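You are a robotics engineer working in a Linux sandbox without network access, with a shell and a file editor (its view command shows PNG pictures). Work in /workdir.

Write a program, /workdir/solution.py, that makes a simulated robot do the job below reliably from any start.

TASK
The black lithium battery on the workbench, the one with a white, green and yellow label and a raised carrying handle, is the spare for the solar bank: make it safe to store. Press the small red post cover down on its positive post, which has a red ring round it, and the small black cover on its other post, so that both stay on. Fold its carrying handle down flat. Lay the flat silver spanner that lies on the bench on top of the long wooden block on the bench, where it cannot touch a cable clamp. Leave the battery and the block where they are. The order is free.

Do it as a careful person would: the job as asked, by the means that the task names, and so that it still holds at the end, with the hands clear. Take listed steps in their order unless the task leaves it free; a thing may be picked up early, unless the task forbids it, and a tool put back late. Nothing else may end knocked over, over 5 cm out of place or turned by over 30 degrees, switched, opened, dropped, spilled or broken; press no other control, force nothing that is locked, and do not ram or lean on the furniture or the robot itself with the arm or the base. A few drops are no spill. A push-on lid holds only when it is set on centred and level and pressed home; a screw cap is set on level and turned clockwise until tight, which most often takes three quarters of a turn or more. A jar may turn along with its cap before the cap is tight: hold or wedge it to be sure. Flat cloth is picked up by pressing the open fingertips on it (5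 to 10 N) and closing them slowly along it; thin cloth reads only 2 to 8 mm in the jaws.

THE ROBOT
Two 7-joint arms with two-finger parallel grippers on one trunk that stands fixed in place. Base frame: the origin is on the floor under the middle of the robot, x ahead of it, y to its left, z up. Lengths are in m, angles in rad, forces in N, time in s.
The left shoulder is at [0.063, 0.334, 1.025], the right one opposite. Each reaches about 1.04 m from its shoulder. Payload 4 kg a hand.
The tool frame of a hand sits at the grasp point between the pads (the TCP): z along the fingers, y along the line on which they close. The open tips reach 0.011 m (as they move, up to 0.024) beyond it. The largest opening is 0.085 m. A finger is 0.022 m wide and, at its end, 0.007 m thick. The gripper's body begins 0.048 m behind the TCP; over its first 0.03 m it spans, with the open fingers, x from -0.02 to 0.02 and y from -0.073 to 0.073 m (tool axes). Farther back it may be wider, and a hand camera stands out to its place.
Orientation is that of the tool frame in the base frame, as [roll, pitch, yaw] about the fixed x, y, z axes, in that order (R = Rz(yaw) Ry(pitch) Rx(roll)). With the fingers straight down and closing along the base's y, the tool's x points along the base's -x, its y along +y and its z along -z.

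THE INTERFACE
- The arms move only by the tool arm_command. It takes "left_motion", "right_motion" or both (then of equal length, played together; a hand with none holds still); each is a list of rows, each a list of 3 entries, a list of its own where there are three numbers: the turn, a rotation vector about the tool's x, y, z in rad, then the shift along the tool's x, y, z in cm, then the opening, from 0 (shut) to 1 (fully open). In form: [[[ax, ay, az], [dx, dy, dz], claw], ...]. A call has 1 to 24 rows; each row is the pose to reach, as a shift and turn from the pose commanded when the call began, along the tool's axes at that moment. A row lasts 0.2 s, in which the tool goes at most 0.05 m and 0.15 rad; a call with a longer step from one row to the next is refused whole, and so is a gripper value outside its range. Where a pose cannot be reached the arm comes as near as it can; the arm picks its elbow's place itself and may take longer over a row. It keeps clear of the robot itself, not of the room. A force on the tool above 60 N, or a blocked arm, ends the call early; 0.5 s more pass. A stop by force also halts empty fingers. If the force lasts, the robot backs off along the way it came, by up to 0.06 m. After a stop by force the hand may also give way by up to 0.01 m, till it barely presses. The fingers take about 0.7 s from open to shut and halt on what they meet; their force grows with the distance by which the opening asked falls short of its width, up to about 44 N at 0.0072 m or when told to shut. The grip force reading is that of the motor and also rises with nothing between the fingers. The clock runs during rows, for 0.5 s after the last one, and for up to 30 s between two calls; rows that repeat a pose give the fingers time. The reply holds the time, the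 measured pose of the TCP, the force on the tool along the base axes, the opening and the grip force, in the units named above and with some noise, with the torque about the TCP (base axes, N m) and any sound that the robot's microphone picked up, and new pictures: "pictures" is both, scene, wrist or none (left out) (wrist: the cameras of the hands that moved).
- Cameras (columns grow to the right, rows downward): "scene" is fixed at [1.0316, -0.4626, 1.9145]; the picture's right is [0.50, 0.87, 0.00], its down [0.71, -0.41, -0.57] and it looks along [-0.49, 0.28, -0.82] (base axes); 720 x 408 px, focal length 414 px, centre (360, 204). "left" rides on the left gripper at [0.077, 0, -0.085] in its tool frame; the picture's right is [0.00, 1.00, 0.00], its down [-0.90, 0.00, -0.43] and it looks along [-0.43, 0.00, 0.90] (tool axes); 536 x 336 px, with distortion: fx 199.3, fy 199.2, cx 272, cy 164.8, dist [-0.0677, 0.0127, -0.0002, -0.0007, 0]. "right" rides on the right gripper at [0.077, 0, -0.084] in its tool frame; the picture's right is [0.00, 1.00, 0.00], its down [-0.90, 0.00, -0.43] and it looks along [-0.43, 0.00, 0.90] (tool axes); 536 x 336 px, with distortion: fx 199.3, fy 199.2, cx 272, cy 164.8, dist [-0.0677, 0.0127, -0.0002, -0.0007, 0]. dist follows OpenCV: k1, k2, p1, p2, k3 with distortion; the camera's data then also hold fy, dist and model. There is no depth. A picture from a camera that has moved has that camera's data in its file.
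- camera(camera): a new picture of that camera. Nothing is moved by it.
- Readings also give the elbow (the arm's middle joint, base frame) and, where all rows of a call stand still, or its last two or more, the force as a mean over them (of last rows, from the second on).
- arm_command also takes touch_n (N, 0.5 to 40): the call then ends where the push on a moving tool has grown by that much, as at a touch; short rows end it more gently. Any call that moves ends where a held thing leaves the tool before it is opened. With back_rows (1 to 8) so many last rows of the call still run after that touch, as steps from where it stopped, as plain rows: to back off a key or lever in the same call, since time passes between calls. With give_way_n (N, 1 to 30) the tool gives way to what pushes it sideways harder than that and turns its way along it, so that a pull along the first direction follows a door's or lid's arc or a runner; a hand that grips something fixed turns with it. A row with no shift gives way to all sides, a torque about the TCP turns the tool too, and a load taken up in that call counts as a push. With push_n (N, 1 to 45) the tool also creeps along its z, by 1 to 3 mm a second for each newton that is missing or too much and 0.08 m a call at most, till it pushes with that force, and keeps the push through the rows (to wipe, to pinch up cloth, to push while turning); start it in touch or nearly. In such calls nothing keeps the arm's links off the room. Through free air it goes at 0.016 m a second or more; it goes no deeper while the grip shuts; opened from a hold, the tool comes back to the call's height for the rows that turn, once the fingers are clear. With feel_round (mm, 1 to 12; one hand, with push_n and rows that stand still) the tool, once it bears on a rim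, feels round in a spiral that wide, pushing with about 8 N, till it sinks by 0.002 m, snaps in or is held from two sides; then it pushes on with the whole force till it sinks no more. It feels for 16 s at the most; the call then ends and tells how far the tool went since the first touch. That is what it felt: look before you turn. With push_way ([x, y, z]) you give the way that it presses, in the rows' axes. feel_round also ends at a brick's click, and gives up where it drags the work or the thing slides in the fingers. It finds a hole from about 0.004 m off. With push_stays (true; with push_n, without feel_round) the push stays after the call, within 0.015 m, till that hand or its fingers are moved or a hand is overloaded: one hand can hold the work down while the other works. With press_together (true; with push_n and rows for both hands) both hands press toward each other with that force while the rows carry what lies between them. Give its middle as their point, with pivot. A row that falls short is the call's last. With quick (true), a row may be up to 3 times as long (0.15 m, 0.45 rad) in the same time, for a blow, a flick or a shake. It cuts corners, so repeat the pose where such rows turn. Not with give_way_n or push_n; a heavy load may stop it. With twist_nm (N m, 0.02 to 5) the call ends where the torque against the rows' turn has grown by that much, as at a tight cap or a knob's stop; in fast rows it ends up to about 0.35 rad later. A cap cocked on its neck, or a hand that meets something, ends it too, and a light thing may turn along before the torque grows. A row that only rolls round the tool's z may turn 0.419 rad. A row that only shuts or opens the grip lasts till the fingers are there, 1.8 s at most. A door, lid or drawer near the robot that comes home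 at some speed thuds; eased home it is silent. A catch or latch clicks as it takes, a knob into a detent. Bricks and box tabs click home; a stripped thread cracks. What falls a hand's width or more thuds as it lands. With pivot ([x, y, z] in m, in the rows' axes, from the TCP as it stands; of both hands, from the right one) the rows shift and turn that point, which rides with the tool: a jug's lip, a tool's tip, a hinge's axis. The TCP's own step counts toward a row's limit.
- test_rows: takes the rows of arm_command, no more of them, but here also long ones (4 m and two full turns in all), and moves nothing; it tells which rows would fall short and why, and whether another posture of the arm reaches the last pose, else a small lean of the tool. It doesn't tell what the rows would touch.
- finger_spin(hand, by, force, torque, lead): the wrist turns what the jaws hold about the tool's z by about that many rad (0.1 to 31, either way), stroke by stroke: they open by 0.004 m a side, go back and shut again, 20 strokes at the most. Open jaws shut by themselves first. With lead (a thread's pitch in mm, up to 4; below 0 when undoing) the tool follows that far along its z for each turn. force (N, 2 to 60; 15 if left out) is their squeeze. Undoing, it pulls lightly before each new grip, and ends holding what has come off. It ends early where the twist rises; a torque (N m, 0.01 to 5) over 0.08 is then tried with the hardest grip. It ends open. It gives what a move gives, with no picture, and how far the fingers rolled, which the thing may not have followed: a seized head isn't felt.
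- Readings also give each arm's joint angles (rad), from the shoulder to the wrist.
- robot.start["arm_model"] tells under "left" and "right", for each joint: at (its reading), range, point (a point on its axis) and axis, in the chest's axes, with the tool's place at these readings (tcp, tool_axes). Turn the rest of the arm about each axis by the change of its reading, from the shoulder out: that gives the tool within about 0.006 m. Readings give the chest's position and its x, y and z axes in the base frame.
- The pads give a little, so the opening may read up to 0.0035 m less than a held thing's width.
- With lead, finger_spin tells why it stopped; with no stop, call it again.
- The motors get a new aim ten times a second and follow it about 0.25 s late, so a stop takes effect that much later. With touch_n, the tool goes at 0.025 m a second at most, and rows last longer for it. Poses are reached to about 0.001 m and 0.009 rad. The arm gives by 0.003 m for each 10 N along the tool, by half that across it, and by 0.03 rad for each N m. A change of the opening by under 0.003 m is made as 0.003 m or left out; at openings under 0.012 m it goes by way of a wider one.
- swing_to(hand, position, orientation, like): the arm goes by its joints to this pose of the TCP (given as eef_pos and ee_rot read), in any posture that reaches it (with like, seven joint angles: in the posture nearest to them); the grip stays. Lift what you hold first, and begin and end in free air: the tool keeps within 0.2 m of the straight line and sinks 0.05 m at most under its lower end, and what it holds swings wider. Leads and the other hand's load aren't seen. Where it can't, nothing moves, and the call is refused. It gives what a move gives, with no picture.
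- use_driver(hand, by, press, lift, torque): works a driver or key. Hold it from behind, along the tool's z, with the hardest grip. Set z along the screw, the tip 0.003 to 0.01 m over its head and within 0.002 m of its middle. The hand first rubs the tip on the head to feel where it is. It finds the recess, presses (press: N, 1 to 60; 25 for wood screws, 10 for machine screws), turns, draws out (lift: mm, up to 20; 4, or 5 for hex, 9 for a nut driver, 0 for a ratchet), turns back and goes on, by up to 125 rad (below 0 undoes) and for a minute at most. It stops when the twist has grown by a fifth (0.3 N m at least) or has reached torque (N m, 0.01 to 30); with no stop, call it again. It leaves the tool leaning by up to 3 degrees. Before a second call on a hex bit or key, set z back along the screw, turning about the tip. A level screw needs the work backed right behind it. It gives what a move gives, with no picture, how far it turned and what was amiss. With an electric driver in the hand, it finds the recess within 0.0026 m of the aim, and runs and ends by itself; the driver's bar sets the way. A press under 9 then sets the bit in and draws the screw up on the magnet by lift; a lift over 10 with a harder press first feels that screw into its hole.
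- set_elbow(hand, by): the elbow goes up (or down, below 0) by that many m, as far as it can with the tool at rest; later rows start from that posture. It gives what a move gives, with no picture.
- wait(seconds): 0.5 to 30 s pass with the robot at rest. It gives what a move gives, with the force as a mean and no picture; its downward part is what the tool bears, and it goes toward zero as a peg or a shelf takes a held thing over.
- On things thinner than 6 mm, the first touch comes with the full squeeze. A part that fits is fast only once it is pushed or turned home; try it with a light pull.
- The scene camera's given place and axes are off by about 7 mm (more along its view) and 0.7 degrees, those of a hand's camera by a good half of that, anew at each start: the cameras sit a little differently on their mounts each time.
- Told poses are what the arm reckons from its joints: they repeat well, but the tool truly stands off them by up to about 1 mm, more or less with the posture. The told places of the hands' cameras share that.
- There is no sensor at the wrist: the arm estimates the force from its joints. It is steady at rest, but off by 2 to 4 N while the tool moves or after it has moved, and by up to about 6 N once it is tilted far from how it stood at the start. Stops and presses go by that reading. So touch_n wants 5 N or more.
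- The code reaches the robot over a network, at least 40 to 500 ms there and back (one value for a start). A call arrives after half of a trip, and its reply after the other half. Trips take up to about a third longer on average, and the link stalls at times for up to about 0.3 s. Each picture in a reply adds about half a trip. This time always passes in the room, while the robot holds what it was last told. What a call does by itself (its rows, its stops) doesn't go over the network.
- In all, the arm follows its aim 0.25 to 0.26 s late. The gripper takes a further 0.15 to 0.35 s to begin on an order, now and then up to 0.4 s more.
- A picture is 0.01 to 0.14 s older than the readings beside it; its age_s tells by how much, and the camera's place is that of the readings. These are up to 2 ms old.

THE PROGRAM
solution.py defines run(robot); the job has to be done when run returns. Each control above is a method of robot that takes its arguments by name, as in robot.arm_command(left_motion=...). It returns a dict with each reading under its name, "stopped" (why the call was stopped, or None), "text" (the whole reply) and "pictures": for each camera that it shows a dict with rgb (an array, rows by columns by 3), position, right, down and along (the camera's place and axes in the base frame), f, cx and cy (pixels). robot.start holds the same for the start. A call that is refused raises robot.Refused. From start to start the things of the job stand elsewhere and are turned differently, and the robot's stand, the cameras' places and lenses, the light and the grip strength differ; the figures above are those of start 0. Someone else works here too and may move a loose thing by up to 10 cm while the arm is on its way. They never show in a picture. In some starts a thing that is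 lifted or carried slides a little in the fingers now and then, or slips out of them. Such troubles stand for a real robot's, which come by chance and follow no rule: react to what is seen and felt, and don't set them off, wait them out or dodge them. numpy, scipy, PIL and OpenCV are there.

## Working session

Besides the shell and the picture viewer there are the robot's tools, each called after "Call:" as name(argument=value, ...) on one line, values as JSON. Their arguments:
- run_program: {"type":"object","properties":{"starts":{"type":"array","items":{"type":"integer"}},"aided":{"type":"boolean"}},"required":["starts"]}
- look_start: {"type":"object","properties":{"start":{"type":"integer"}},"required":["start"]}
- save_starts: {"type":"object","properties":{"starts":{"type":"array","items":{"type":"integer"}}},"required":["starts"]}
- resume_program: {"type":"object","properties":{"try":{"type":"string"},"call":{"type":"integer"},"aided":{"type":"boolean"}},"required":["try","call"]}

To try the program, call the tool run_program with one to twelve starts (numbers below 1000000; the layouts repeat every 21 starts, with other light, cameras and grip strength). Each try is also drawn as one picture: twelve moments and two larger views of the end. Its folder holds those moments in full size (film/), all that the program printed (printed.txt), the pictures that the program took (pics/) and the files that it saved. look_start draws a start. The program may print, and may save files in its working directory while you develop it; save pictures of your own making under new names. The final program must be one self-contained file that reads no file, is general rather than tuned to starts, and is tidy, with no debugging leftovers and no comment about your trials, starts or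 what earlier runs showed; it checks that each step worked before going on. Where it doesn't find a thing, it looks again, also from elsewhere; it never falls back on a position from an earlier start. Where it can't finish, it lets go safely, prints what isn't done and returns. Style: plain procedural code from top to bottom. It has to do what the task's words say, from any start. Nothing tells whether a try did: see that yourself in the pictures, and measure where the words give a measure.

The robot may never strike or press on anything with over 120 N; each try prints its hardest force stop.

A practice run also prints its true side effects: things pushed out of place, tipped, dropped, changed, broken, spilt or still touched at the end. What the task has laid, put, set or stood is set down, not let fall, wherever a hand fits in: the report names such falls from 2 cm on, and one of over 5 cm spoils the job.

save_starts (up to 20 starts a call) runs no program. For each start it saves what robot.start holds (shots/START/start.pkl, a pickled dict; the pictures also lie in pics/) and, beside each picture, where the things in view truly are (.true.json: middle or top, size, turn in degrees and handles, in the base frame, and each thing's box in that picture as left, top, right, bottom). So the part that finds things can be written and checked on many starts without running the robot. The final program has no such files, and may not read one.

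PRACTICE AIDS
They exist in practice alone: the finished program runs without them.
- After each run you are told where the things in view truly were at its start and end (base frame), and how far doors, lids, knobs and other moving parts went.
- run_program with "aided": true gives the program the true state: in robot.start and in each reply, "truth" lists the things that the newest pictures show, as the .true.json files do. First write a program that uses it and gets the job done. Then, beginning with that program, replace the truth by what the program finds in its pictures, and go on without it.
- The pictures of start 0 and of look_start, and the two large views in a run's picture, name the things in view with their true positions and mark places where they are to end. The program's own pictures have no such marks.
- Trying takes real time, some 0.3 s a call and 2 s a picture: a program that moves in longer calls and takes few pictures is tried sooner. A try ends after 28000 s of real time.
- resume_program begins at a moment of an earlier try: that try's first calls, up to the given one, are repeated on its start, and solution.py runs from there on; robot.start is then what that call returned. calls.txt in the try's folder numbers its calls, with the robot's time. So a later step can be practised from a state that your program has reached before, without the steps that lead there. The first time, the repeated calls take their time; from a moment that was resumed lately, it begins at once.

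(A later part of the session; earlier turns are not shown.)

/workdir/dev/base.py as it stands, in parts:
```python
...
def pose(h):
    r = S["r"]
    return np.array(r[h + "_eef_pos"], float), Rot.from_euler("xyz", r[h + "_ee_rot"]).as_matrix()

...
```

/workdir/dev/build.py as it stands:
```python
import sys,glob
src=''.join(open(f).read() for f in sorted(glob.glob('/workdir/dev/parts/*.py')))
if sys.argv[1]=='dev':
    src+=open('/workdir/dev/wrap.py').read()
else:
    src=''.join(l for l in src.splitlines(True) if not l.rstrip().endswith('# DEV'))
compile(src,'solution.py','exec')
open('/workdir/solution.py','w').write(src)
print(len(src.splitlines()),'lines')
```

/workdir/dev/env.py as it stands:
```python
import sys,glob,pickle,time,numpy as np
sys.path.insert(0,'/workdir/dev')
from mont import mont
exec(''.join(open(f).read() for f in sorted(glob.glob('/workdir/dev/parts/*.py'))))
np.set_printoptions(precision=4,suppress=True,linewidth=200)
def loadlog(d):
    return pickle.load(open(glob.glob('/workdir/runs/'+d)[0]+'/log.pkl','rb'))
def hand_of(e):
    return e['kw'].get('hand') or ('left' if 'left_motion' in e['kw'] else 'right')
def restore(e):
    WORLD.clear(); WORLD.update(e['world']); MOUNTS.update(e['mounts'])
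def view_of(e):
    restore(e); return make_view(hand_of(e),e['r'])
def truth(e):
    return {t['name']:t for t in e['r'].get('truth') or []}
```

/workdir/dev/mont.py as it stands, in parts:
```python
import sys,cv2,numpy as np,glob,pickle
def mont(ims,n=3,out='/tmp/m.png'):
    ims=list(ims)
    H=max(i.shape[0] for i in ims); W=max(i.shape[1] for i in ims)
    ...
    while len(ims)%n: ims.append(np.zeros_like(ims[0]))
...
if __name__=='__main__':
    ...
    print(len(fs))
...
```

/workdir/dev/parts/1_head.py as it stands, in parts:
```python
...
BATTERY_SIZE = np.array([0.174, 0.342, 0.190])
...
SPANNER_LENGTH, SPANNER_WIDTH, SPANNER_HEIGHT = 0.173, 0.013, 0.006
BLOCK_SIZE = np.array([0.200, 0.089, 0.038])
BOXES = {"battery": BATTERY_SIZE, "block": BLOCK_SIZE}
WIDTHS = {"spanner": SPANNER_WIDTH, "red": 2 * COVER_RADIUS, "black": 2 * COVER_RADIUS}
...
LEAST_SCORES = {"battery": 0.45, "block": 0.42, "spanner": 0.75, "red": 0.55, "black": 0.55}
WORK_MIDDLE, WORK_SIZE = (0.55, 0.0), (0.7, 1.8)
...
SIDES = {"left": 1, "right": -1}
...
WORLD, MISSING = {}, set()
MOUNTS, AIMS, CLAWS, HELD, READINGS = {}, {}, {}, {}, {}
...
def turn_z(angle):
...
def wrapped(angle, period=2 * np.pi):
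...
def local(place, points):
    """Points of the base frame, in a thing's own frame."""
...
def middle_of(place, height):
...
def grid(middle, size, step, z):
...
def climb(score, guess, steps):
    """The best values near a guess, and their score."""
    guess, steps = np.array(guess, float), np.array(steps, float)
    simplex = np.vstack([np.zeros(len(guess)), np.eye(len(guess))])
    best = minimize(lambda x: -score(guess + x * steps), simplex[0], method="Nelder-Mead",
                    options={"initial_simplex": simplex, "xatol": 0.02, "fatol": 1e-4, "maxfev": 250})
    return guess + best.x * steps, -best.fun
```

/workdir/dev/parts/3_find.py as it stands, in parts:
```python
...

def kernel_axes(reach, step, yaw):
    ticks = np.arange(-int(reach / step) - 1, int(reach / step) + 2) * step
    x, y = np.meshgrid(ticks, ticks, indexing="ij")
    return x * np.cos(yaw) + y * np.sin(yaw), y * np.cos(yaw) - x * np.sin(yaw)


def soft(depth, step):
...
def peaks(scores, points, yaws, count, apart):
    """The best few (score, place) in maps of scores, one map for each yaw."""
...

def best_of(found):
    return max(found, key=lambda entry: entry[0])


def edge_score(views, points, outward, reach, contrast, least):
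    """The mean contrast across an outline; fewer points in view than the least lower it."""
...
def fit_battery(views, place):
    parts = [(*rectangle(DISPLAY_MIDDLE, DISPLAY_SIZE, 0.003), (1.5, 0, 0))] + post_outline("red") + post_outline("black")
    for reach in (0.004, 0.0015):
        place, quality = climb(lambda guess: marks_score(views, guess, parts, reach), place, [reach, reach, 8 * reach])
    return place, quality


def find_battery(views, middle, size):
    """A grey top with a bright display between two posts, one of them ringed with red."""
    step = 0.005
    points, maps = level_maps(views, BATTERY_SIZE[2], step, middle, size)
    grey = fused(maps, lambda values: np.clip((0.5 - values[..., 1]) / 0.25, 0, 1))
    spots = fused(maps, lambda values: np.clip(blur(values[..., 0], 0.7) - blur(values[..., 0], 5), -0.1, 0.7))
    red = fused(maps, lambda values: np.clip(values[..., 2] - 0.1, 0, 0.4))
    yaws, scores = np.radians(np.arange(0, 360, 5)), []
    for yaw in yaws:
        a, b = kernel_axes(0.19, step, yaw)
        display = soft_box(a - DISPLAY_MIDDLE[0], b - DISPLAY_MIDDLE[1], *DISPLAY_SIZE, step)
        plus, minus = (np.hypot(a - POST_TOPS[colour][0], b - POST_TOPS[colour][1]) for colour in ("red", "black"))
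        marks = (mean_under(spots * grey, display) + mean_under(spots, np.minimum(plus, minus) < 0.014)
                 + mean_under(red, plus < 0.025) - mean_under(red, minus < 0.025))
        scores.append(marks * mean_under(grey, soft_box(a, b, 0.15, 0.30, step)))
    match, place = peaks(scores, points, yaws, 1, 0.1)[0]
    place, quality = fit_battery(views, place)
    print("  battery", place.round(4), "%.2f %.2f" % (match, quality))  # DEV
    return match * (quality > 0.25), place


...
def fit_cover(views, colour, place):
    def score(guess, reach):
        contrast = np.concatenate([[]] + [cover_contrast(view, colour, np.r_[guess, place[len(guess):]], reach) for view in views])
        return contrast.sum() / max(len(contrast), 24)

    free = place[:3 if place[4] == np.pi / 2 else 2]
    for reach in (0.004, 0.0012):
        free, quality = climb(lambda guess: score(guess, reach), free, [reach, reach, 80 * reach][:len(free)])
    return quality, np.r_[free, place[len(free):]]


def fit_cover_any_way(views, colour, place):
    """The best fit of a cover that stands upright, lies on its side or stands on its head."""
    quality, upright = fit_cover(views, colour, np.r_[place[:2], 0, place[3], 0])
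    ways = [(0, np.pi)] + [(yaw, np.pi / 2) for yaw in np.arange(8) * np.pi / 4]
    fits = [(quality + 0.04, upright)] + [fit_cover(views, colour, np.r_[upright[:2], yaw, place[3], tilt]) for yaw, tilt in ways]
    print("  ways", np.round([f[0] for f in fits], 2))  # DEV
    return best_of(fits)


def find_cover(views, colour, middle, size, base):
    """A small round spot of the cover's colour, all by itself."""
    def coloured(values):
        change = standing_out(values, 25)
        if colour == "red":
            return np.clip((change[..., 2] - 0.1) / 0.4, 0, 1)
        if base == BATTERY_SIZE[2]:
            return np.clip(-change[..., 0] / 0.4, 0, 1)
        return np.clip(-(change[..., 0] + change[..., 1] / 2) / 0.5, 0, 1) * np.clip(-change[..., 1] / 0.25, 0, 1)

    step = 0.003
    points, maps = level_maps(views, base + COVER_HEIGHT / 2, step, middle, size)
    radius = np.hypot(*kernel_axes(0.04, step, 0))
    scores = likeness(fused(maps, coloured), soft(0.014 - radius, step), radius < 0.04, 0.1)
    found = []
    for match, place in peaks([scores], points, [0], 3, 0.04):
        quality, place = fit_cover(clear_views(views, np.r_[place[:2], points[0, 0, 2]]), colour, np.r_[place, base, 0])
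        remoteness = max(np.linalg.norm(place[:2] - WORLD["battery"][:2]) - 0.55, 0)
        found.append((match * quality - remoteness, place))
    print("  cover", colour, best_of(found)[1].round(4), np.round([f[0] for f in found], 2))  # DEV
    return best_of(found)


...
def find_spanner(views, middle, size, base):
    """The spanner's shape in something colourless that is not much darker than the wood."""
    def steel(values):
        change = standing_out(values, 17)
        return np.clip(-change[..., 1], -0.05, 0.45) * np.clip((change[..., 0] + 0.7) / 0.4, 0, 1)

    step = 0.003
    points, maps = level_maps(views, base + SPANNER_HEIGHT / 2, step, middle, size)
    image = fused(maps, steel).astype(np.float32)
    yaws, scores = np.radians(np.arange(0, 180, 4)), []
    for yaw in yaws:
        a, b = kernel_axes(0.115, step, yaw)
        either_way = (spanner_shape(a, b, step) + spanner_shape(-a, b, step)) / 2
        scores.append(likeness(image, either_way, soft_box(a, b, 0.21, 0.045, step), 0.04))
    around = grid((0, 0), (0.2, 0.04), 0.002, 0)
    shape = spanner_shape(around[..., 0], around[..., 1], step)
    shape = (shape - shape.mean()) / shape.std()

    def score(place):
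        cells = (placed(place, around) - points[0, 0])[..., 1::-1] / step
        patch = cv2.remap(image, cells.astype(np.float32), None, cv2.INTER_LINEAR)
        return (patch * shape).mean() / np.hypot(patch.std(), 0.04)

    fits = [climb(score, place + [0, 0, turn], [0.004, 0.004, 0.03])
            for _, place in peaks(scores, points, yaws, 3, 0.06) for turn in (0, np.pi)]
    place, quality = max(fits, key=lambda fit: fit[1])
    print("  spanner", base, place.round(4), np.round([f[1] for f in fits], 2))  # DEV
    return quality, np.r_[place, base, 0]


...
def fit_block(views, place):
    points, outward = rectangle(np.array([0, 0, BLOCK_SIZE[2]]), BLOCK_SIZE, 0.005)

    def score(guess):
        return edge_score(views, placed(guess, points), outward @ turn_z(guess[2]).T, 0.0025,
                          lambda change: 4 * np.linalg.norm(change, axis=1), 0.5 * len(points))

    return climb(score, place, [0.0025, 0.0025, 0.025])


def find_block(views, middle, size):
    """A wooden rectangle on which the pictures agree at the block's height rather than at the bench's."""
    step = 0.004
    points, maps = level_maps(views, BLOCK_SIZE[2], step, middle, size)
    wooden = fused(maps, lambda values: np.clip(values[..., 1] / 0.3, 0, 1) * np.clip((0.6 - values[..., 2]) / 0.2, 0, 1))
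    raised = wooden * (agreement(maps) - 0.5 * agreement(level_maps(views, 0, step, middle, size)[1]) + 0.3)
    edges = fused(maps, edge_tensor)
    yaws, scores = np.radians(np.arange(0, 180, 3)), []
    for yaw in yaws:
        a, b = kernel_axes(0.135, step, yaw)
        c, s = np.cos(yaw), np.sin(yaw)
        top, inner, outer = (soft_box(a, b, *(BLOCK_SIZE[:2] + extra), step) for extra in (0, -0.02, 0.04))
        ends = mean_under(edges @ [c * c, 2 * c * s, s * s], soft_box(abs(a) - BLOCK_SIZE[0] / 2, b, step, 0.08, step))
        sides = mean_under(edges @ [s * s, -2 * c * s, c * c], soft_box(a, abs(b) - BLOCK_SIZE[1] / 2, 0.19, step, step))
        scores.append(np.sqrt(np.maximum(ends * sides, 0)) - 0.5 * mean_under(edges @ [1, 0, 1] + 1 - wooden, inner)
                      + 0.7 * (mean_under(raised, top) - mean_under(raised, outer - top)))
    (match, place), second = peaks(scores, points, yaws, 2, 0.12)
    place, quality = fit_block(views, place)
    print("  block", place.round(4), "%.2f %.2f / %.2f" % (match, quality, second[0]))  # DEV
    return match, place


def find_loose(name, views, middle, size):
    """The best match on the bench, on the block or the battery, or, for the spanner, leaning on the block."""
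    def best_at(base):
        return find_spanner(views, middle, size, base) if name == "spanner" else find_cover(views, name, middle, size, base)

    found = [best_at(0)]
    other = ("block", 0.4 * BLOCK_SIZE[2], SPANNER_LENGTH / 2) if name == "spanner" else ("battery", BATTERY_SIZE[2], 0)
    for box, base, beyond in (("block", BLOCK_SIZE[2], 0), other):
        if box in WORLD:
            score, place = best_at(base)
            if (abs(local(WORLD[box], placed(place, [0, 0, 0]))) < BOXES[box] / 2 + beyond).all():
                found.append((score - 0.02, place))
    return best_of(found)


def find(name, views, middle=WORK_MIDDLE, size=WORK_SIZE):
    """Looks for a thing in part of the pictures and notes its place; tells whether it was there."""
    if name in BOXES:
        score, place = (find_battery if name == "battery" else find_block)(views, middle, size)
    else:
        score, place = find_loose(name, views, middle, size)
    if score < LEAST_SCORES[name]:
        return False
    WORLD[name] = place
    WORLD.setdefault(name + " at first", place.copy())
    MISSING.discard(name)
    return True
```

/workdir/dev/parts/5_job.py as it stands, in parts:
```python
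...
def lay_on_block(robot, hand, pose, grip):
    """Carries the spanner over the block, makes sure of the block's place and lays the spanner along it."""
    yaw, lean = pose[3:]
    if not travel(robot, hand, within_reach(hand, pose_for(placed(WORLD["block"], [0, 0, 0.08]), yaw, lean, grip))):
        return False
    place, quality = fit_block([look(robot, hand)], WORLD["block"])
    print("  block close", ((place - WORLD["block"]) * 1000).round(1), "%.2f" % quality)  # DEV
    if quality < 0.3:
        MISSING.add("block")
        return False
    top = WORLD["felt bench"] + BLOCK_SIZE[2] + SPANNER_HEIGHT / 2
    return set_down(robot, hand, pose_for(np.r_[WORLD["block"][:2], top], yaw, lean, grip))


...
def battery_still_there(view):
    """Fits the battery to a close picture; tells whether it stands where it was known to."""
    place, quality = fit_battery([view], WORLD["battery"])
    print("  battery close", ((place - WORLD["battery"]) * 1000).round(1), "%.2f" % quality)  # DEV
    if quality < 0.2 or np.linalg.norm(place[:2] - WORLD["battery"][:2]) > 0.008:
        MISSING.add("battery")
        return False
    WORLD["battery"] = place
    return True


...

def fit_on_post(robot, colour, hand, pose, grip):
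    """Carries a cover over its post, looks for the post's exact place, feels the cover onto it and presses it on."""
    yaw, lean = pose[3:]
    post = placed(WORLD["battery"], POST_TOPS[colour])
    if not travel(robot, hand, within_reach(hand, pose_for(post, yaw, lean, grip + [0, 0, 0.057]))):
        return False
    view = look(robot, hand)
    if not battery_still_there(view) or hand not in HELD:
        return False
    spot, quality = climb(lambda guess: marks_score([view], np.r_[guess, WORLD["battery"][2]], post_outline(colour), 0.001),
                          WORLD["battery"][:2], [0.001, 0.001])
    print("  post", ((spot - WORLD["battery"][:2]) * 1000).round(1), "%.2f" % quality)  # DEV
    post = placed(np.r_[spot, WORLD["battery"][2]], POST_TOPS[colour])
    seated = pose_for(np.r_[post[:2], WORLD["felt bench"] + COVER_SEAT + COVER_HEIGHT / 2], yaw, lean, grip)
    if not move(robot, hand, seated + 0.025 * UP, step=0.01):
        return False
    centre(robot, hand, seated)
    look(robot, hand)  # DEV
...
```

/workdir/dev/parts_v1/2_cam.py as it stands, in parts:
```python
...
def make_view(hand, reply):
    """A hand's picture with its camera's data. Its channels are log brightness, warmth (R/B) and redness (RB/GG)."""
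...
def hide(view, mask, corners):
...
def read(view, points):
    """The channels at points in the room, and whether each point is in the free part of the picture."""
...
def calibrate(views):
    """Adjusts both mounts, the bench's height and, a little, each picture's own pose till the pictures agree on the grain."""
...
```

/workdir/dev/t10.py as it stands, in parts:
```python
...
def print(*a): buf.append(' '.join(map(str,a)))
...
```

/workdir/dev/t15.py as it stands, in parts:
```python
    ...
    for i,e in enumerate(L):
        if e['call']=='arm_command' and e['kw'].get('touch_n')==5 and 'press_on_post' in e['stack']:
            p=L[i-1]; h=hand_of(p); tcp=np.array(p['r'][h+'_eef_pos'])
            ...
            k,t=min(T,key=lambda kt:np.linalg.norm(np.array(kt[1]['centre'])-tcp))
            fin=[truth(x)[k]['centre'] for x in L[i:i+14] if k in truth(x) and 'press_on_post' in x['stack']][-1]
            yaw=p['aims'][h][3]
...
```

```bash
cd /workdir/dev; python3 - <<'E'
p='parts/3_find.py'; s=open(p).read()
s=s.replace('''def kernel_axes(''','''def supported(points, base):
    """Where the middle of a thing may be that lies at this height: on the bench, the block or the battery, or leaning on the block."""
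    box = "battery" if base == BATTERY_SIZE[2] else "block"
    if base == 0 or box not in WORLD:
        return base == 0
    return (abs(local(WORLD[box], points)[..., :2]) < (BOXES[box][:2] + SPANNER_LENGTH * (base == LEANING)) / 2).all(-1)


def kernel_axes(''')
s=s.replace("soft(0.014 - radius, step), radius < 0.04, 0.1)\n","soft(0.014 - radius, step), radius < 0.04, 0.1) * supported(points, base)\n")
s=s.replace("for _, place in peaks(scores, points, yaws, 3, 0.06) for turn","for _, place in peaks(np.array(scores) * supported(points, base), points, yaws, 3, 0.06) for turn")
a=s.index('def find_loose'); 
s=s[:a]+'''def find(name, views, middle=WORK_MIDDLE, size=WORK_SIZE):
    """Looks for a thing in part of the pictures and notes its place; tells whether it was there."""
    if name in BOXES:
        score, place = (find_battery if name == "battery" else find_block)(views, middle, size)
    else:
        if name == "spanner":
            found = [find_spanner(views, middle, size, base) for base in (0, LEANING, BLOCK_SIZE[2])]
        else:
            found = [find_cover(views, name, middle, size, base) for base in (0, BLOCK_SIZE[2], BATTERY_SIZE[2])]
        score, place = best_of([(score * supported(middle_of(place, 0), place[3]) - 0.02 * (place[3] > 0), place) for score, place in found])
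    if score < LEAST_SCORES[name]:
        return False
    WORLD[name] = place
    WORLD.setdefault(name + " at first", place.copy())
    MISSING.discard(name)
    return True


'''
open(p,'w').write(s)
p='parts/1_head.py'; s=open(p).read()
s=s.replace('''BLOCK_SIZE = np.array([0.200, 0.089, 0.038])
''','''BLOCK_SIZE, LEANING = np.array([0.200, 0.089, 0.038]), 0.016
''')
open(p,'w').write(s)
E
cd /workdir; python3 dev/build.py dev; (python3 dev/t10.py 0 > /tmp/a0 & python3 dev/t10.py 1 > /tmp/a1; wait); cat /tmp/a0 /tmp/a1 | sed 's/  */ /g; s/\.\]/]/g; s/0\.\([0-9]\)/.\1/g; s/.*| red/red/' | cut -c1-260
```

```text
1170 lines
red [-0. 1] [.82 .34 /[ 0. -.1/[.07 .04 | bla [-0. 1] [.8 .19 /[-.13 -.1/[.09 .19 14s
red [0. 0] [.81 .33 /[0. 0. 0]/[.03 .04 | bla [1. 1] [.73 .37 /[ 0. -.0/[.07 .12 14s
red [-1. -1] [.81 .37 /[-.22 -.1/[.02 .02 | bla [ 0. -1] [.79 .35 /[-.13 -.1/[.12 .1 15s
red [ 1. -1] [.81 .34 /[-.03 -.0/[.03 .02 | bla [1. 1] [ .76 .3/[-.14 -.1/[.12 .1 14s
red [-2. -0] [.81 .36 /[-.01 -.1/[.04 .02 | bla [-1. 0] [.71 .27 /[-.12 -.1/[.17 .17 15s
red [-1. -0] [.81 .36 /[-.02 -.0/[.04 .03 | bla [-1. 1] [.66 .3 /[ .02 -.1/[.18 .12 15s
red [-2. -0] [.77 .28 /[-.11 -.1/[.03 .01 | bla [-1. -0] [.67 .31 /[ .01 -.1/[.13 .1 15s
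red [0. 1] [.8 .39 /[-.18 -.2/[.03 .02 | bla [1. 1] [.76 .36 /[-.21 -.2/[.22 .09 16s
red [-0. 0] [.82 .33 /[-.19 -.0/[.02 .04 | bla [1. 0] [.74 .36 /[-.17 -.1/[.14 .11 15s
red [ 0. -1] [.81 .32 /[ 0. -.0/[.04 .04 | bla [1. 0] [.79 .37 /[ .03 .0/[.14 .13 15s
red [-0. -1] [.82 .34 /[ 0. 0. /[.04 .03 | bla [ 0. -1] [.77 .39 /[.02 .03 /[.08 .15 14s
red [-1. -0] [.81 .34 /[-.01 -.1/[.03 .06 | bla [-0. 0] [ .79 .3/[ 0. -.0/[.28 .14 14s
red [-1. 0] [.81 .37 /[-.15 -.1/[.02 .02 | bla [0. 1] [.74 .33 /[-.17 -.1/[.12 .17 14s
red [-0. 1] [.81 .33 /[-.2 -.1/[.06 .07 | bla [-1. 2] [.8 .38 /[-.17 -.1/[.15 .06 14s
red [-1. -0] [.82 .4 /[-0. -.1/[.04 .03 | bla [-0. -0] [.67 .37 /[-.12 -.0/[.14 .17 16s
red [ 0. -1] [.79 .4 /[-.26 -.2/[.06 .01 | bla [ 1. -1] [.69 .37 /[-.22 -.2/[.15 .12 16s
red [0. 1] [.81 .31 /[0. 0. 0]/[.06 .04 | bla [0. 0] [.8 .39 /[.01 .01 /[.14 .13 15s
red [-1. -1] [.82 .36 /[ 0. -.1/[.02 .01 | bla [-0. -2] [.76 .23 /[-.16 -.0/[.15 .12 15s
red [ 0. -0] [.82 .34 /[-.04 -.1/[.04 .04 | bla [ 1. -1] [.78 .13 /[-.13 -.1/[.14 .15 14s
red [-1. -0] [.78 .38 /[-.17 -.0/[.03 .01 | bla [-0. -2] [.72 .4 /[-.17 -.1/[.18 .41 14s
red [ 1. -0] [.8 .4 /[-.22 -.1/[.02 .03 | bla [ 1. -1] [.68 .38 /[-.22 -.2/[.15 .16 15s
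```

Call:
run_program(starts=[23,30,38,39,22,33], aided=true)

```text
start 23: the program ran to its end; ended at 420 s after 198 calls; force stops 0; side effects: none; picture: runs/011_start23/film.png
truly, at the start (base frame, m): lithium battery middle [0.56, 0.15, 0.917], turned 180.0 degrees; handle of battery zero four two one middle [0.572, 0.15, 1.056], turned to 90.0 degrees (shut 0.0, open 92.0); spanner middle [0.481, -0.121, 0.823], turned -87.0 degrees; long wood block middle [0.624, -0.332, 0.839], turned -87.0 degrees; gauge button of battery zero four two one middle [0.51, 0.114, 1.012], slid to -0.0 (shut 0.0, open 0.002)
truly, at the end (base frame, m): lithium battery middle [0.56, 0.15, 0.917], turned 180.0 degrees; handle of battery zero four two one middle [0.612, 0.15, 1.016], turned to -0.0 degrees (shut 0.0, open 92.0); spanner middle [0.623, -0.332, 0.861], turned 93.0 degrees; long wood block middle [0.624, -0.332, 0.839], turned -87.0 degrees; black post cover middle [0.504, 0.279, 1.008], turned -78.0 degrees
truly, parts that move: handle of battery zero four two one turns from 0 (shut) to 92 (open) degrees: 90 at the start, -0 to 90 on the way, -0 at the end; gauge button of battery zero four two one slides from 0 (shut) to 2 (open) mm: -0 at the start, -0 to -0 on the way, -0 at the end; wing nut of the left red link clamp turns from 0 (shut) to 180 (open) degrees: 0 at the start, 0 to 0 on the way, 0 at the end; multimeter dial turns from -50 (shut) to 50 (open) degrees: 0 at the start, 0 to 0 on the way, 0 at the end; wing nut of the left black link clamp turns from 0 (shut) to 180 (open) degrees: 0 at the start, 0 to 0 on the way, 0 at the end; wing nut of the black inverter clamp turns from 0 (shut) to 180 (open) degrees: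 0 at the start, 0 to 0 on the way, 0 at the end; wing nut of the right red link clamp turns from 0 (shut) to 180 (open) degrees: -0 at the start, -0 to -0 on the way, -0 at the end; right bench drawer slides from 0 (shut) to 360 (open) mm: 0 at the start, 0 to 0 on the way, 0 at the end
Done.
calls 198 slips 2

start 30: the program ran to its end; ended at 348 s after 154 calls; force stops 0; side effects: none; picture: runs/011_start30/film.png
truly, at the start (base frame, m): lithium battery middle [0.499, 0.316, 0.917], turned 166.0 degrees; handle of battery zero four two one middle [0.511, 0.313, 1.056], turned to 90.0 degrees (shut 0.0, open 92.0); spanner middle [0.443, -0.134, 0.823], turned 147.0 degrees; long wood block middle [0.56, -0.438, 0.839], turned 98.0 degrees; gauge button of battery zero four two one middle [0.442, 0.293, 1.012], slid to -0.0 (shut 0.0, open 0.002); red post cover middle [0.54, -0.02, 0.832], turned -90.0 degrees
truly, at the end (base frame, m): lithium battery middle [0.499, 0.316, 0.917], turned 166.0 degrees; handle of battery zero four two one middle [0.549, 0.303, 1.016], turned to -0.0 degrees (shut 0.0, open 92.0); spanner middle [0.559, -0.438, 0.861], turned 98.0 degrees; long wood block middle [0.56, -0.438, 0.839], turned 98.0 degrees; black post cover middle [0.477, 0.455, 1.008], turned -146.0 degrees; gauge button of battery zero four two one middle [0.442, 0.293, 1.012], slid to -0.0 (shut 0.0, open 0.002); red post cover middle [0.413, 0.205, 1.008], turned -87.0 degrees; wing nut of the left red link clamp middle [0.648, 0.52, 0.827], turned to 0.0 degrees (shut 0.0, open 180.0)
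truly, parts that move: handle of battery zero four two one turns from 0 (shut) to 92 (open) degrees: 90 at the start, -0 to 90 on the way, -0 at the end; gauge button of battery zero four two one slides from 0 (shut) to 2 (open) mm: -0 at the start, -0 to -0 on the way, -0 at the end; wing nut of the left red link clamp turns from 0 (shut) to 180 (open) degrees: 0 at the start, 0 to 0 on the way, 0 at the end; multimeter dial turns from -50 (shut) to 50 (open) degrees: 0 at the start, 0 to 0 on the way, 0 at the end; wing nut of the left black link clamp turns from 0 (shut) to 180 (open) degrees: 0 at the start, 0 to 0 on the way, 0 at the end; wing nut of the black inverter clamp turns from 0 (shut) to 180 (open) degrees: 0 at the start, 0 to 0 on the way, 0 at the end; right bench drawer slides from 0 (shut) to 360 (open) mm: 0 at the start, 0 to 0 on the way, 0 at the end; wing nut of the right red link clamp turns from 0 (shut) to 180 (open) degrees: -0 at the start, -0 to -0 on the way, -0 at the end
Done.
calls 154 slips 1

start 38: the program ran to its end; ended at 286 s after 124 calls; force stops 0; side effects: none; picture: runs/011_start38/film.png
truly, at the start (base frame, m): lithium battery middle [0.429, 0.347, 0.917], turned -11.0 degrees; handle of battery zero four two one middle [0.417, 0.349, 1.056], turned to 90.0 degrees (shut 0.0, open 92.0); spanner middle [0.385, 0.029, 0.823], turned -96.0 degrees; long wood block middle [0.57, -0.294, 0.839], turned -15.0 degrees; gauge button of battery zero four two one middle [0.485, 0.373, 1.012], slid to -0.0 (shut 0.0, open 0.002)
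truly, at the end (base frame, m): lithium battery middle [0.429, 0.347, 0.917], turned -11.0 degrees; handle of battery zero four two one middle [0.378, 0.357, 1.016], turned to -0.0 degrees (shut 0.0, open 92.0); spanner middle [0.569, -0.294, 0.861], turned 164.0 degrees; long wood block middle [0.57, -0.294, 0.839], turned -15.0 degrees; red post cover middle [0.509, 0.463, 1.008], turned -162.0 degrees; gauge button of battery zero four two one middle [0.485, 0.373, 1.012], slid to -0.0 (shut 0.0, open 0.002); black post cover middle [0.459, 0.21, 1.008], turned -150.0 degrees; wing nut of the left red link clamp middle [0.598, 0.67, 0.827], turned to 0.0 degrees (shut 0.0, open 180.0); left red link clamp middle [0.615, 0.641, 0.827], turned -90.0 degrees
truly, parts that move: handle of battery zero four two one turns from 0 (shut) to 92 (open) degrees: 90 at the start, -0 to 90 on the way, -0 at the end; gauge button of battery zero four two one slides from 0 (shut) to 2 (open) mm: -0 at the start, -0 to -0 on the way, -0 at the end; multimeter dial turns from -50 (shut) to 50 (open) degrees: 0 at the start, 0 to 0 on the way, 0 at the end; wing nut of the left red link clamp turns from 0 (shut) to 180 (open) degrees: 0 at the start, 0 to 0 on the way, 0 at the end; wing nut of the left black link clamp turns from 0 (shut) to 180 (open) degrees: 0 at the start, 0 to 0 on the way, 0 at the end; wing nut of the black inverter clamp turns from 0 (shut) to 180 (open) degrees: 0 at the start, 0 to 0 on the way, 0 at the end; wing nut of the right red link clamp turns from 0 (shut) to 180 (open) degrees: -0 at the start, -0 to -0 on the way, -0 at the end; wing nut of the right black link clamp turns from 0 (shut) to 180 (open) degrees: -0 at the start, -0 to -0 on the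 way, -0 at the end
Done.
calls 124 slips 0

start 39: the program ran to its end; ended at 275 s after 126 calls; force stops 0; side effects: none; picture: runs/011_start39/film.png
truly, at the start (base frame, m): lithium battery middle [0.591, 0.165, 0.917], turned 159.0 degrees; handle of battery zero four two one middle [0.602, 0.16, 1.056], turned to 90.0 degrees (shut 0.0, open 92.0); spanner middle [0.668, -0.197, 0.823], turned -174.0 degrees; long wood block middle [0.562, -0.364, 0.839], turned -136.0 degrees; gauge button of battery zero four two one middle [0.532, 0.149, 1.012], slid to -0.0 (shut 0.0, open 0.002)
truly, at the end (base frame, m): lithium battery middle [0.591, 0.165, 0.917], turned 159.0 degrees; handle of battery zero four two one middle [0.64, 0.146, 1.016], turned to -0.0 degrees (shut 0.0, open 92.0); spanner middle [0.572, -0.371, 0.861], turned -138.0 degrees; long wood block middle [0.562, -0.364, 0.839], turned -136.0 degrees; black post cover middle [0.584, 0.305, 1.008], turned -101.0 degrees
truly, parts that move: handle of battery zero four two one turns from 0 (shut) to 92 (open) degrees: 90 at the start, -0 to 90 on the way, -0 at the end; gauge button of battery zero four two one slides from 0 (shut) to 2 (open) mm: -0 at the start, -0 to -0 on the way, -0 at the end; wing nut of the left red link clamp turns from 0 (shut) to 180 (open) degrees: 0 at the start, 0 to 0 on the way, 0 at the end; multimeter dial turns from -50 (shut) to 50 (open) degrees: 0 at the start, 0 to 0 on the way, 0 at the end; wing nut of the left black link clamp turns from 0 (shut) to 180 (open) degrees: 0 at the start, 0 to 0 on the way, 0 at the end; wing nut of the black inverter clamp turns from 0 (shut) to 180 (open) degrees: 0 at the start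, 0 to 0 on the way, 0 at the end; wing nut of the right red link clamp turns from 0 (shut) to 180 (open) degrees: -0 at the start, -0 to -0 on the way, -0 at the end; wing nut of the right black link clamp turns from 0 (shut) to 180 (open) degrees: -0 at the start, -0 to -0 on the way, -0 at the end
Done.
calls 126 slips 0

start 22: the program ran to its end; ended at 327 s after 154 calls; force stops 0; side effects: none; picture: runs/011_start22/film.png
truly, at the start (base frame, m): lithium battery middle [0.592, 0.209, 0.917], turned 178.0 degrees; handle of battery zero four two one middle [0.604, 0.208, 1.056], turned to 90.0 degrees (shut 0.0, open 92.0); spanner middle [0.588, -0.203, 0.823], turned 6.0 degrees; long wood block middle [0.573, -0.419, 0.839], turned 7.0 degrees; gauge button of battery zero four two one middle [0.541, 0.175, 1.012], slid to -0.0 (shut 0.0, open 0.002)
truly, at the end (base frame, m): lithium battery middle [0.592, 0.209, 0.917], turned 178.0 degrees; handle of battery zero four two one middle [0.644, 0.207, 1.016], turned to -0.0 degrees (shut 0.0, open 92.0); spanner middle [0.574, -0.418, 0.861], turned 8.0 degrees; long wood block middle [0.573, -0.419, 0.839], turned 7.0 degrees; black post cover middle [0.541, 0.34, 1.008], turned -141.0 degrees; gauge button of battery zero four two one middle [0.541, 0.175, 1.012], slid to -0.0 (shut 0.0, open 0.002)
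truly, parts that move: handle of battery zero four two one turns from 0 (shut) to 92 (open) degrees: 90 at the start, -0 to 90 on the way, -0 at the end; gauge button of battery zero four two one slides from 0 (shut) to 2 (open) mm: -0 at the start, -0 to -0 on the way, -0 at the end; wing nut of the left red link clamp turns from 0 (shut) to 180 (open) degrees: 0 at the start, 0 to 0 on the way, 0 at the end; multimeter dial turns from -50 (shut) to 50 (open) degrees: 0 at the start, 0 to 0 on the way, 0 at the end; wing nut of the left black link clamp turns from 0 (shut) to 180 (open) degrees: 0 at the start, 0 to 0 on the way, 0 at the end; wing nut of the black inverter clamp turns from 0 (shut) to 180 (open) degrees: 0 at the start, 0 to 0 on the way, 0 at the end; wing nut of the right red link clamp turns from 0 (shut) to 180 (open) degrees: -0 at the start, -0 to -0 on the way, -0 at the end; right bench drawer slides from 0 (shut) to 360 (open) mm: 0 at the start, 0 to 0 on the way, 0 at the end
Done.
calls 154 slips 0

start 33: the program ran to its end; ended at 307 s after 151 calls; force stops 0; side effects: none; picture: runs/011_start33/film.png
truly, at the start (base frame, m): lithium battery middle [0.364, 0.03, 0.917], turned -180.0 degrees; handle of battery zero four two one middle [0.376, 0.03, 1.056], turned to 90.0 degrees (shut 0.0, open 92.0); spanner middle [0.502, -0.529, 0.823], turned -111.0 degrees; long wood block middle [0.344, -0.653, 0.839], turned -60.0 degrees; gauge button of battery zero four two one middle [0.314, -0.006, 1.012], slid to -0.0 (shut 0.0, open 0.002); red post cover middle [0.44, -0.32, 0.832], turned -90.0 degrees
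truly, at the end (base frame, m): lithium battery middle [0.364, 0.03, 0.917], turned -180.0 degrees; handle of battery zero four two one middle [0.416, 0.03, 1.016], turned to -0.0 degrees (shut 0.0, open 92.0); spanner middle [0.358, -0.644, 0.861], turned -56.0 degrees; long wood block middle [0.344, -0.653, 0.839], turned -60.0 degrees; black inverter clamp middle [0.59, -0.429, 0.827], turned -90.0 degrees; wing nut of the black inverter clamp middle [0.573, -0.4, 0.827], turned to 0.0 degrees (shut 0.0, open 180.0)
truly, parts that move: handle of battery zero four two one turns from 0 (shut) to 92 (open) degrees: 90 at the start, -0 to 90 on the way, -0 at the end; gauge button of battery zero four two one slides from 0 (shut) to 2 (open) mm: -0 at the start, -0 to -0 on the way, -0 at the end; wing nut of the black inverter clamp turns from 0 (shut) to 180 (open) degrees: 0 at the start, 0 to 0 on the way, 0 at the end; multimeter dial turns from -50 (shut) to 50 (open) degrees: 0 at the start, 0 to 0 on the way, 0 at the end; wing nut of the left red link clamp turns from 0 (shut) to 180 (open) degrees: 0 at the start, 0 to 0 on the way, 0 at the end; wing nut of the left black link clamp turns from 0 (shut) to 180 (open) degrees: 0 at the start, 0 to 0 on the way, 0 at the end; wing nut of the right red link clamp turns from 0 (shut) to 180 (open) degrees: -0 at the start, -0 to -0 on the way, -0 at the end; wing nut of the right black link clamp turns from 0 (shut) to 180 (open) degrees: -0 at the start, -0 to -0 on the way, -0 at the end
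Done.
calls 151 slips 0
```

```bash
cd /workdir/dev; cat > o.sh <<'E'
#!/bin/bash
# usage: o.sh run from to
awk -v a=${2:-0} -v b=${3:-9999} '/^\[[0-9]+\]/{n=substr($1,2)+0} n>=a && n<=b' /workdir/runs/$1/out.txt | grep -v "^ " | sed 's/  */ /g; s/ 0\. 0\. \]/]/; s/; the commanded pose.*//; s/array(//g; s/\b0\.\([0-9]\)/.\1/g' | cut -c1-150
E
./o.sh 011_start39 40; python3 t13.py 011_start23 011_start30 011_start39 011_start33| cut -c1-170; python3 - <<'E'
import re
s=open('t15.py').read().replace("press_on_post","fit_on_post").replace("L[i:i+14]","L[i:i+8]")
open('t15.py','w').write(s)
E
python3 t15.py '011_*'; grep -h "handle excess\|block close" ../runs/011*/out.txt
```

```text
[41] block close [.1 .7 9.1] .55
[42] set down True True [ .0007 .001 -.0002]
[54] spanner 0 [ .7884 -.3105 1.4948] [.63 .61 .54 .59 .44 .47]
[54] spanner .016 [ .5698 -.3729 3.853 ] [.72 .78 .6 .6 .72 .78]
[54] spanner .038 [ .571 -.3727 3.8685] [.85 .94 .85 .94 .85 .94]
[54] ends .038 [[.082, -.001], [-.079, .0]]
[54] plan -.32 ['left', [ .58, .17, 1.08, -.36, .15]), [ .65, .14, 1.05, -.36, .15])]
[60] battery close [ .2 .5 -.3] .52
[65] handle excess -.0002 [.0, -.8, 1.0]
[66] plan -.19 ['left', [.63, .45, .85, .17, 0. ]), [.58, .31, 1.03, 0. , 0. ])]
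[71] close [.6304 .4496 0.] .86
[73] close [.6307 .45 0.] .88
[76] touch True .8197 [ .0003 -.0009 -.0125]
[78] grip [ 0. -0. .0158]
[82] battery close [-.2 -.7 .3] .52
[82] post [.6 .3] .47
[85] first touch [-0. .0008 .001] [-.8, -.1, 1.6]
[86] pressed [-0. .0006 .0008] [-1.2, 1.1, 15.6]
[93] TEXT heard: snap
[93] top -.0004 [-1.6, 1.3, 1.1]
[94] plan -.20 ['right', [ .64, -.12, .85, .35, 0. ]), [.49, .06, 1.03, .7 , 0. ])]
[101] close [ .6398 -.1213 0.] .87
[103] close [ .6402 -.1214 0.] .88
[105] touch True .8200 [-.0004 0. -.0122]
[107] grip [-.0003 0. .0158]
[111] battery close [-.3 -.1 5.6] .58
[111] post [-.1 -.3] .45
[114] first touch [.0008 .0005 .004] [.3, 1.2, 1.0]
[115] TEXT heard: snap
[115] pressed [.0004 .001 .0027] [1.1, 1.6, 15.4]
[122] top -.0005 [-.9, .8, 2.0]
[126] Done.
23 40 spann stay set_claw [ 1.  -0.3 20.4] tilt 0 open 0.0127 F 36.5 z 0.8444 obj [0.482, -0.121, 0.824] t 103.2 
23 44 spann follow move [  8.   87.1 128.5] tilt 32 open 0.0 F 28.5 z 0.9615 obj [0.536, -0.344, 0.833] t 113.1 LEFT
23 63 spann stay set_claw [-0.2 -0.3 20.4] tilt 0 open 0.0132 F 36.8 z 0.8444 obj [0.528, -0.343, 0.824] t 151.2 
23 107 black stay set_claw [ 0.1  0.3 15.6] tilt 0 open 0.0252 F 36.7 z 0.8476 obj [0.58, 0.449, 0.832] t 241.6 
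23 110 black follow move [  9.8 -35.  245.6] tilt 0 open 0.0 F 24.3 z 1.0794 obj [0.53, 0.342, 0.834] t 246.3 LEFT
23 147 black stay set_claw [-3.  -0.8 23.7] tilt 0 open 0.0236 F 37.1 z 0.849 obj [0.531, 0.342, 0.832] t 322.4 
23 149 black follow move [-5.9 -0.5 25.9] tilt 1 open 0.0232 F 36.4 z 1.0617 obj [0.531, 0.342, 1.041] t 325.5 
23 155 black rise fit_on_p [-5.  -0.  24.3] tilt 2 open 0.0236 F 36.6 z 1.0278 obj [0.505, 0.279, 1.009] t 337.4 
23 178 red p stay set_claw [-1.8  0.5 15.8] tilt 0 open 0.024 F 36.5 z 0.8478 obj [0.59, -0.121, 0.832] t 386.0 
30 38 spann stay set_claw [-0.4 -0.2 21. ] tilt 0 open 0.0129 F 41.7 z 0.845 obj [0.442, -0.135, 0.824] t 106.5 
30 41 spann follow move [-54.3 -15.6  99.9] tilt 0 open 0.0 F 33.4 z 0.9227 obj [0.469, -0.205, 0.823] t 110.9 LEFT
30 63 spann stay set_claw [-0.5  0.4 20.8] tilt 0 open 0.0129 F 41.9 z 0.8448 obj [0.469, -0.205, 0.824] t 153.4 
30 103 black stay set_claw [-1.4 -1.2 17.1] tilt 1 open 0.0255 F 41.2 z 0.8487 obj [0.531, 0.549, 0.832] t 242.3 
30 130 red p stay set_claw [-2.5 -0.8 15.3] tilt 0 open 0.0255 F 41.6 z 0.8473 obj [0.54, -0.02, 0.832] t 299.4 
39 36 spann stay set_claw [ 2.  -0.6 20.5] tilt 0 open 0.013 F 32.0 z 0.8445 obj [0.669, -0.198, 0.824] t 99.3 
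39 77 black stay set_claw [-1.   1.1 15.5] tilt 0 open 0.0252 F 31.7 z 0.8475 obj [0.63, 0.448, 0.832] t 182.6 
39 106 red p stay set_claw [ 0.1 -0.9 15.8] tilt 0 open 0.0241 F 31.8 z 0.8478 obj [0.64, -0.12, 0.832] t 238.6 
39 108 red p follow move [ 0.  -0.1 18.7] tilt 1 open 0.0238 F 31.6 z 1.0407 obj [0.639, -0.122, 1.022] t 241.5 
33 38 spann stay set_claw [ 0.1  0.2 20.5] tilt 0 open 0.0129 F 34.9 z 0.8445 obj [0.501, -0.528, 0.824] t 99.2 
33 97 black stay set_claw [-0.   0.2 19.3] tilt 0 open 0.0244 F 34.6 z 0.8504 obj [0.43, 0.25, 0.832] t 211.2 
33 130 red p stay set_claw [ 1.3  0.2 15.7] tilt 0 open 0.0255 F 34.6 z 0.8477 obj [0.44, -0.321, 0.832] t 272.2 
start22 109 black l yaw 0.00 lean 0.00 miss [-1.  1.]  tcp-fin [-1.2  0.6]
start22 141 red p r yaw 0.70 lean 0.15 miss [0. 0.]  tcp-fin [-3.4  0.4]
start23 154 black l yaw -0.17 lean 0.90 miss [2.  0.3]  tcp-fin [-15.5   0.2]
start23 185 red p r yaw 0.70 lean 0.00 miss [-1.4 -0.1]  tcp-fin [ 0.4 -0. ]
start30 110 black l yaw 0.35 lean -0.15 miss [-1.3 -0.6]  tcp-fin [ 2.4 -1.1]
start30 140 red p l yaw -0.35 lean 0.00 miss [-1.5 -1.6] felt tcp-fin [ 0.9 -1.9]
start33 105 black l yaw -0.70 lean -0.30 miss [-2.2 -0.5]  tcp-fin [ 4.1 -1.1]
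start33 138 red p r yaw 0.70 lean 0.00 miss [-0.6 -0.8]  tcp-fin [-2.2 -0.4]
start38 83 black l yaw -0.35 lean 0.00 miss [ 0.3 -0.9]  tcp-fin [-0.2 -0.9]
start38 111 red p l yaw 0.35 lean 0.75 miss [-1.3 -0.6] felt tcp-fin [-16.7  -0.8]
start39 84 black l yaw 0.00 lean 0.00 miss [-0. -1.]  tcp-fin [ 0.6 -0. ]
start39 113 red p r yaw 0.70 lean 0.00 miss [-1.4 -0.1]  tcp-fin [-0.4 -1.1]
[66]   block close [-0.3 -0.3 -9.5] 0.86
[90]   handle excess 0.0005 [-3.0, 1.5, 2.4]
[69]   block close [  3.5  -1.2 -24.1] 0.93
[93]   handle excess 0.0001 [-0.6, 0.6, 0.8]
[68]   block close [ 0.8 -0.1  1.2] 0.89
[92]   handle excess -0.0003 [-0.3, -0.4, 2.1]
[43]   block close [  4.    2.7 -84.5] 0.63
[67]   handle excess -0.0005 [0.6, -0.6, 0.2]
[41]   block close [ 1.4  0.1 -0. ] 0.79
[65]   handle excess -0.0018 [-0.8, 1.4, 1.4]
[41]   block close [0.1 0.7 9.1] 0.55
[65]   handle excess -0.0002 [0.0, -0.8, 1.0]
```

```bash
cd /workdir/dev; python3 - <<'E'
p='parts/3_find.py'; s=open(p).read()
old=s[s.index('    return climb(score, place, [0.0025, 0.0025, 0.025])'):s.index('def find_block')]
s=s.replace(old,'''    shifts = grid((0, 0), (0.032, 0.032), 0.004, 0).reshape(-1, 3) @ turn_z(place[2]).T
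    guesses = sorted((place + shift + [0, 0, turn] for shift in shifts for turn in (-0.08, -0.04, 0, 0.04, 0.08)), key=score)
    return best_of([climb(score, guess, [0.0025, 0.0025, 0.025]) for guess in guesses[-3:]])


''')
# climb returns (score, values) everywhere
s=s.replace("place, quality = climb(lambda guess: marks_score","quality, place = climb(lambda guess: marks_score")
s=s.replace("    return place, quality\n\n\ndef find_battery","    return quality, place\n\n\ndef find_battery")
s=s.replace("place, quality = fit_battery(views, place)","quality, place = fit_battery(views, place)")
s=s.replace("free, quality = climb(","quality, free = climb(")
s=s.replace("place, quality = max(fits, key=lambda fit: fit[1])","quality, place = best_of(fits)")
s=s.replace("np.round([f[1] for f in fits], 2))","np.round([f[0] for f in fits], 2))")
s=s.replace("place, quality = fit_block(views, place)","quality, place = fit_block(views, place)")
s=s.replace('''def best_of(found):
    return max(found, key=lambda entry: entry[0])


''','')
open(p,'w').write(s)
p='parts/1_head.py'; s=open(p).read()
s=s.replace('''"""The best values near a guess, and their score."""''','''"""The best (score, values) near a guess."""''')
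s=s.replace('''    return guess + best.x * steps, -best.fun
''','''    return -best.fun, guess + best.x * steps


def best_of(found):
    return max(found, key=lambda entry: entry[0])
''')
open(p,'w').write(s)
p='parts/5_job.py'; s=open(p).read()
s=s.replace("place, quality = fit_block(","quality, place = fit_block(").replace("place, quality = fit_battery(","quality, place = fit_battery(").replace("spot, quality = climb(","quality, spot = climb(")
open(p,'w').write(s)
E
cat > t21.py <<'E'
from env import *
import os
for d in sorted(glob.glob('/workdir/runs/'+sys.argv[1])):
    L=loadlog(os.path.basename(d))['log']
    for i,e in enumerate(L):
        if e['call']=='arm_command' and e['kw'].get('pictures') and e['stack'][3]=='lay_on_block':
            v=view_of(e); hide(v, v["free"], [(x, y, z) for x in (-0.1, 0.1) for y in (-0.017, 0.017) for z in (0.015, 0.027)])
            t=[truth(x)['long wood block'] for x in L if 'long wood block' in truth(x)][0]
            T=np.r_[t['centre'][:2],np.radians(t['turn'])]
            f=lambda p:np.round(np.r_[(p-T)[:2]*1e3,np.degrees(wrapped(p[2]-T[2],np.pi))],1)
            q,p=fit_block([v],WORLD['block'])
            s=''
            for off in ([0.05,0,0],[0,0.05,0],[-0.04,-0.04,0],[0,0.1,0]):
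                s+=' %.2f'%fit_block([v],T+off)[0]
            print(d[-2:],f(WORLD['block']),f(p),'%.2f'%q,'moved:',s)
E
python3 t21.py '011*'; (python3 t10.py 0 > /tmp/a0 & python3 t10.py 1 > /tmp/a1; wait); cat /tmp/a0 /tmp/a1 | sed 's/  */ /g; s/.*| blo//; s/| spa.*//' | paste - - -
```

```text
 [-1. 2.] 0.60 0.79 / 	 [-1. 1.] 0.66 0.76 / 	 [-2. -0.] 0.67 0.84 / 
 [-0. 0.] 0.64 0.69 / 	 [-2. 1.] 0.71 0.75 / 	 [-2. 1.] 0.59 0.69 / 
 [-1. 2.] 0.60 0.78 / 	 [-0. 3.] 0.65 0.78 / 	 [-2. 2.] 0.66 0.80 / 
 [-1. -1.] 0.66 0.74 / 	 [-1. -1.] 0.76 0.75 / 	 [-1. 1.] 0.73 0.78 / 
 [-2. 1.] 0.53 0.77 / 	 [-0. 2.] 0.76 0.81 / 	 [-2. 1.] 0.70 0.74 / 
 [-1. 0.] 0.66 0.78 / 	 [-1. 1.] 0.63 0.68 / 	 [-1. 0.] 0.65 0.70 / 
 [-1. 2.] 0.65 0.67 / 	 [-3. 1.] 0.61 0.74 / 	 [1. 0.] 0.72 0.75 / Traceback (most recent call last):
  File "/workdir/dev/t21.py", line 9, in <module>
    T=np.r_[t['centre'][:2],np.radians(t['turn'])]
                                       ~^^^^^^^^
KeyError: 'turn'
```

```bash
cd /workdir/dev; python3 -c "
from env import *
L=loadlog('011_start22')['log']
print([truth(x)['long wood block'] for x in L if 'long wood block' in truth(x)][0])"; sed -i "s/t\['turn'\]/t['yaw']/" t21.py; python3 t21.py '011*'
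```

```text
{'name': 'long wood block', 'centre': [0.573, -0.419, 0.839], 'size': [0.2, 0.089, 0.038], 'yaw': 7.0, 'tilt': 0, 'foot_top_z': [0.82, 0.858]}
22 [-1.2  1.1  0.6] [-1.4  0.7  0.2] 0.86 moved:  0.77 0.25 0.31 0.49
23 [-1.5  0.7  0.5] [  2.4 -14.2  -1.3] 0.94 moved:  0.63 0.93 0.40 0.33
30 [-0.9 -0.1 -0.1] [  2.  -15.1   0.1] 0.89 moved:  0.72 0.63 0.27 0.89
33 [13.2  9.8  4. ] [17.2 12.3 -0.8] 0.63 moved:  0.50 0.62 0.41 0.24
38 [-2.8  0.9 -0.6] [-1.4  0.9 -0.6] 0.79 moved:  0.74 0.39 0.24 0.45
39 [ 7.7 -9.6 -2.1] [ 0.6 -0.6 -0.3] 0.87 moved:  0.51 0.30 0.61 0.50
```

```bash
cd /workdir/dev; cat > t21.py <<'E'
from env import *
import os
P=print; buf=[]
def print(*a): buf.append(' '.join(map(str,a)))
def groups(L,fn):
    G=[];last=None
    for i,e in enumerate(L):
        if e['call']=='arm_command' and e['kw'].get('pictures') and e['stack'][3]==fn:
            if not G or len(G[-1])==(4 if fn=='look_round' else 10): G.append([])
            G[-1].append(i)
    return G
for d in sorted(glob.glob('/workdir/runs/'+sys.argv[1])):
    D=loadlog(os.path.basename(d)); L=D['log']
    t=[truth(x)['long wood block'] for x in L if 'long wood block' in truth(x)][0]
    T=np.r_[t['centre'][:2],np.radians(t['yaw'])]
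    f=lambda p:np.round(np.r_[(p-T)[:2]*1e3,np.degrees(wrapped(p[2]-T[2],np.pi))],1)
    MOUNTS.update(left=np.zeros(6),right=np.zeros(6)); WORLD.clear()
    V=[make_view(h,D['start']) for h in SIDES]+[make_view(hand_of(L[i]),L[i]['r']) for i in groups(L,'survey')[0]]
    calibrate(V); find('battery',V); find('block',V); s='%s survey %s %s'%(d[-2:],f(WORLD['block']),buf[-1][-18:])
    for g in groups(L,'look_round'):
        V=[view_of(L[i]) for i in g]
        if np.linalg.norm(WORLD['spanner'][:2]-T[:2])<0.03 and 'move_spanner' in L[g[0]]['stack']:
            ok=find('block',V,T,(0.4,0.4)); s+=' | round %s %s %s'%(ok,f(WORLD['block']),buf[-1][-18:])
    P(s)
E
python3 t21.py '011*'
```

```text
  battery [0.5916 0.2093 3.1041] 0.85 0.52
  block [ 0.5716 -0.4179  0.13  ] 0.73 0.78 / 0.36Traceback (most recent call last):
  File "/workdir/dev/t21.py", line 19, in <module>
    calibrate(V); find('battery',V); find('block',V); s='%s survey %s %s'%(d[-2:],f(WORLD['block']),buf[-1][-18:])
                                                                                                    ~~~^^^^
IndexError: list index out of range
```

```bash
cd /workdir/dev; sed -i 's/^from env import \*/exec(open("\/workdir\/dev\/env.py").read())/' t21.py; python3 t21.py '011*'
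```

```text
22 survey [-1.4  1.1  0.4] ] 0.73 0.78 / 0.36 | round True [-1.6  0.8  0.6] ] 0.46 0.93 / 0.26
23 survey [-1.5  0.7  0.5] ] 0.67 0.73 / 0.32 | round True [-0.3 -0.1  0.5] ] 0.72 0.89 / 0.32 | round True [37.8  1.9 -0.2] ] 0.57 0.71 / 0.30
30 survey [-0.9 -0.1 -0.1] ] 0.67 0.79 / 0.42 | round True [36.   3.  -2.8] ] 0.49 0.61 / 0.33
33 survey [-0.6  1.6 -0.5] ] 0.60 0.77 / 0.40 | round True [-1.7  0.2 -0.1] ] 0.45 0.82 / 0.26
38 survey [-2.8  0.9 -0.6] ] 0.61 0.74 / 0.37 | round False [-2.8  0.9 -0.6] ] 0.40 0.58 / 0.24
39 survey [-0.9 -0.8 -0.5] ] 0.67 0.74 / 0.31 | round True [-1.6 -1.3 -0.6] ] 0.54 0.87 / 0.18
```

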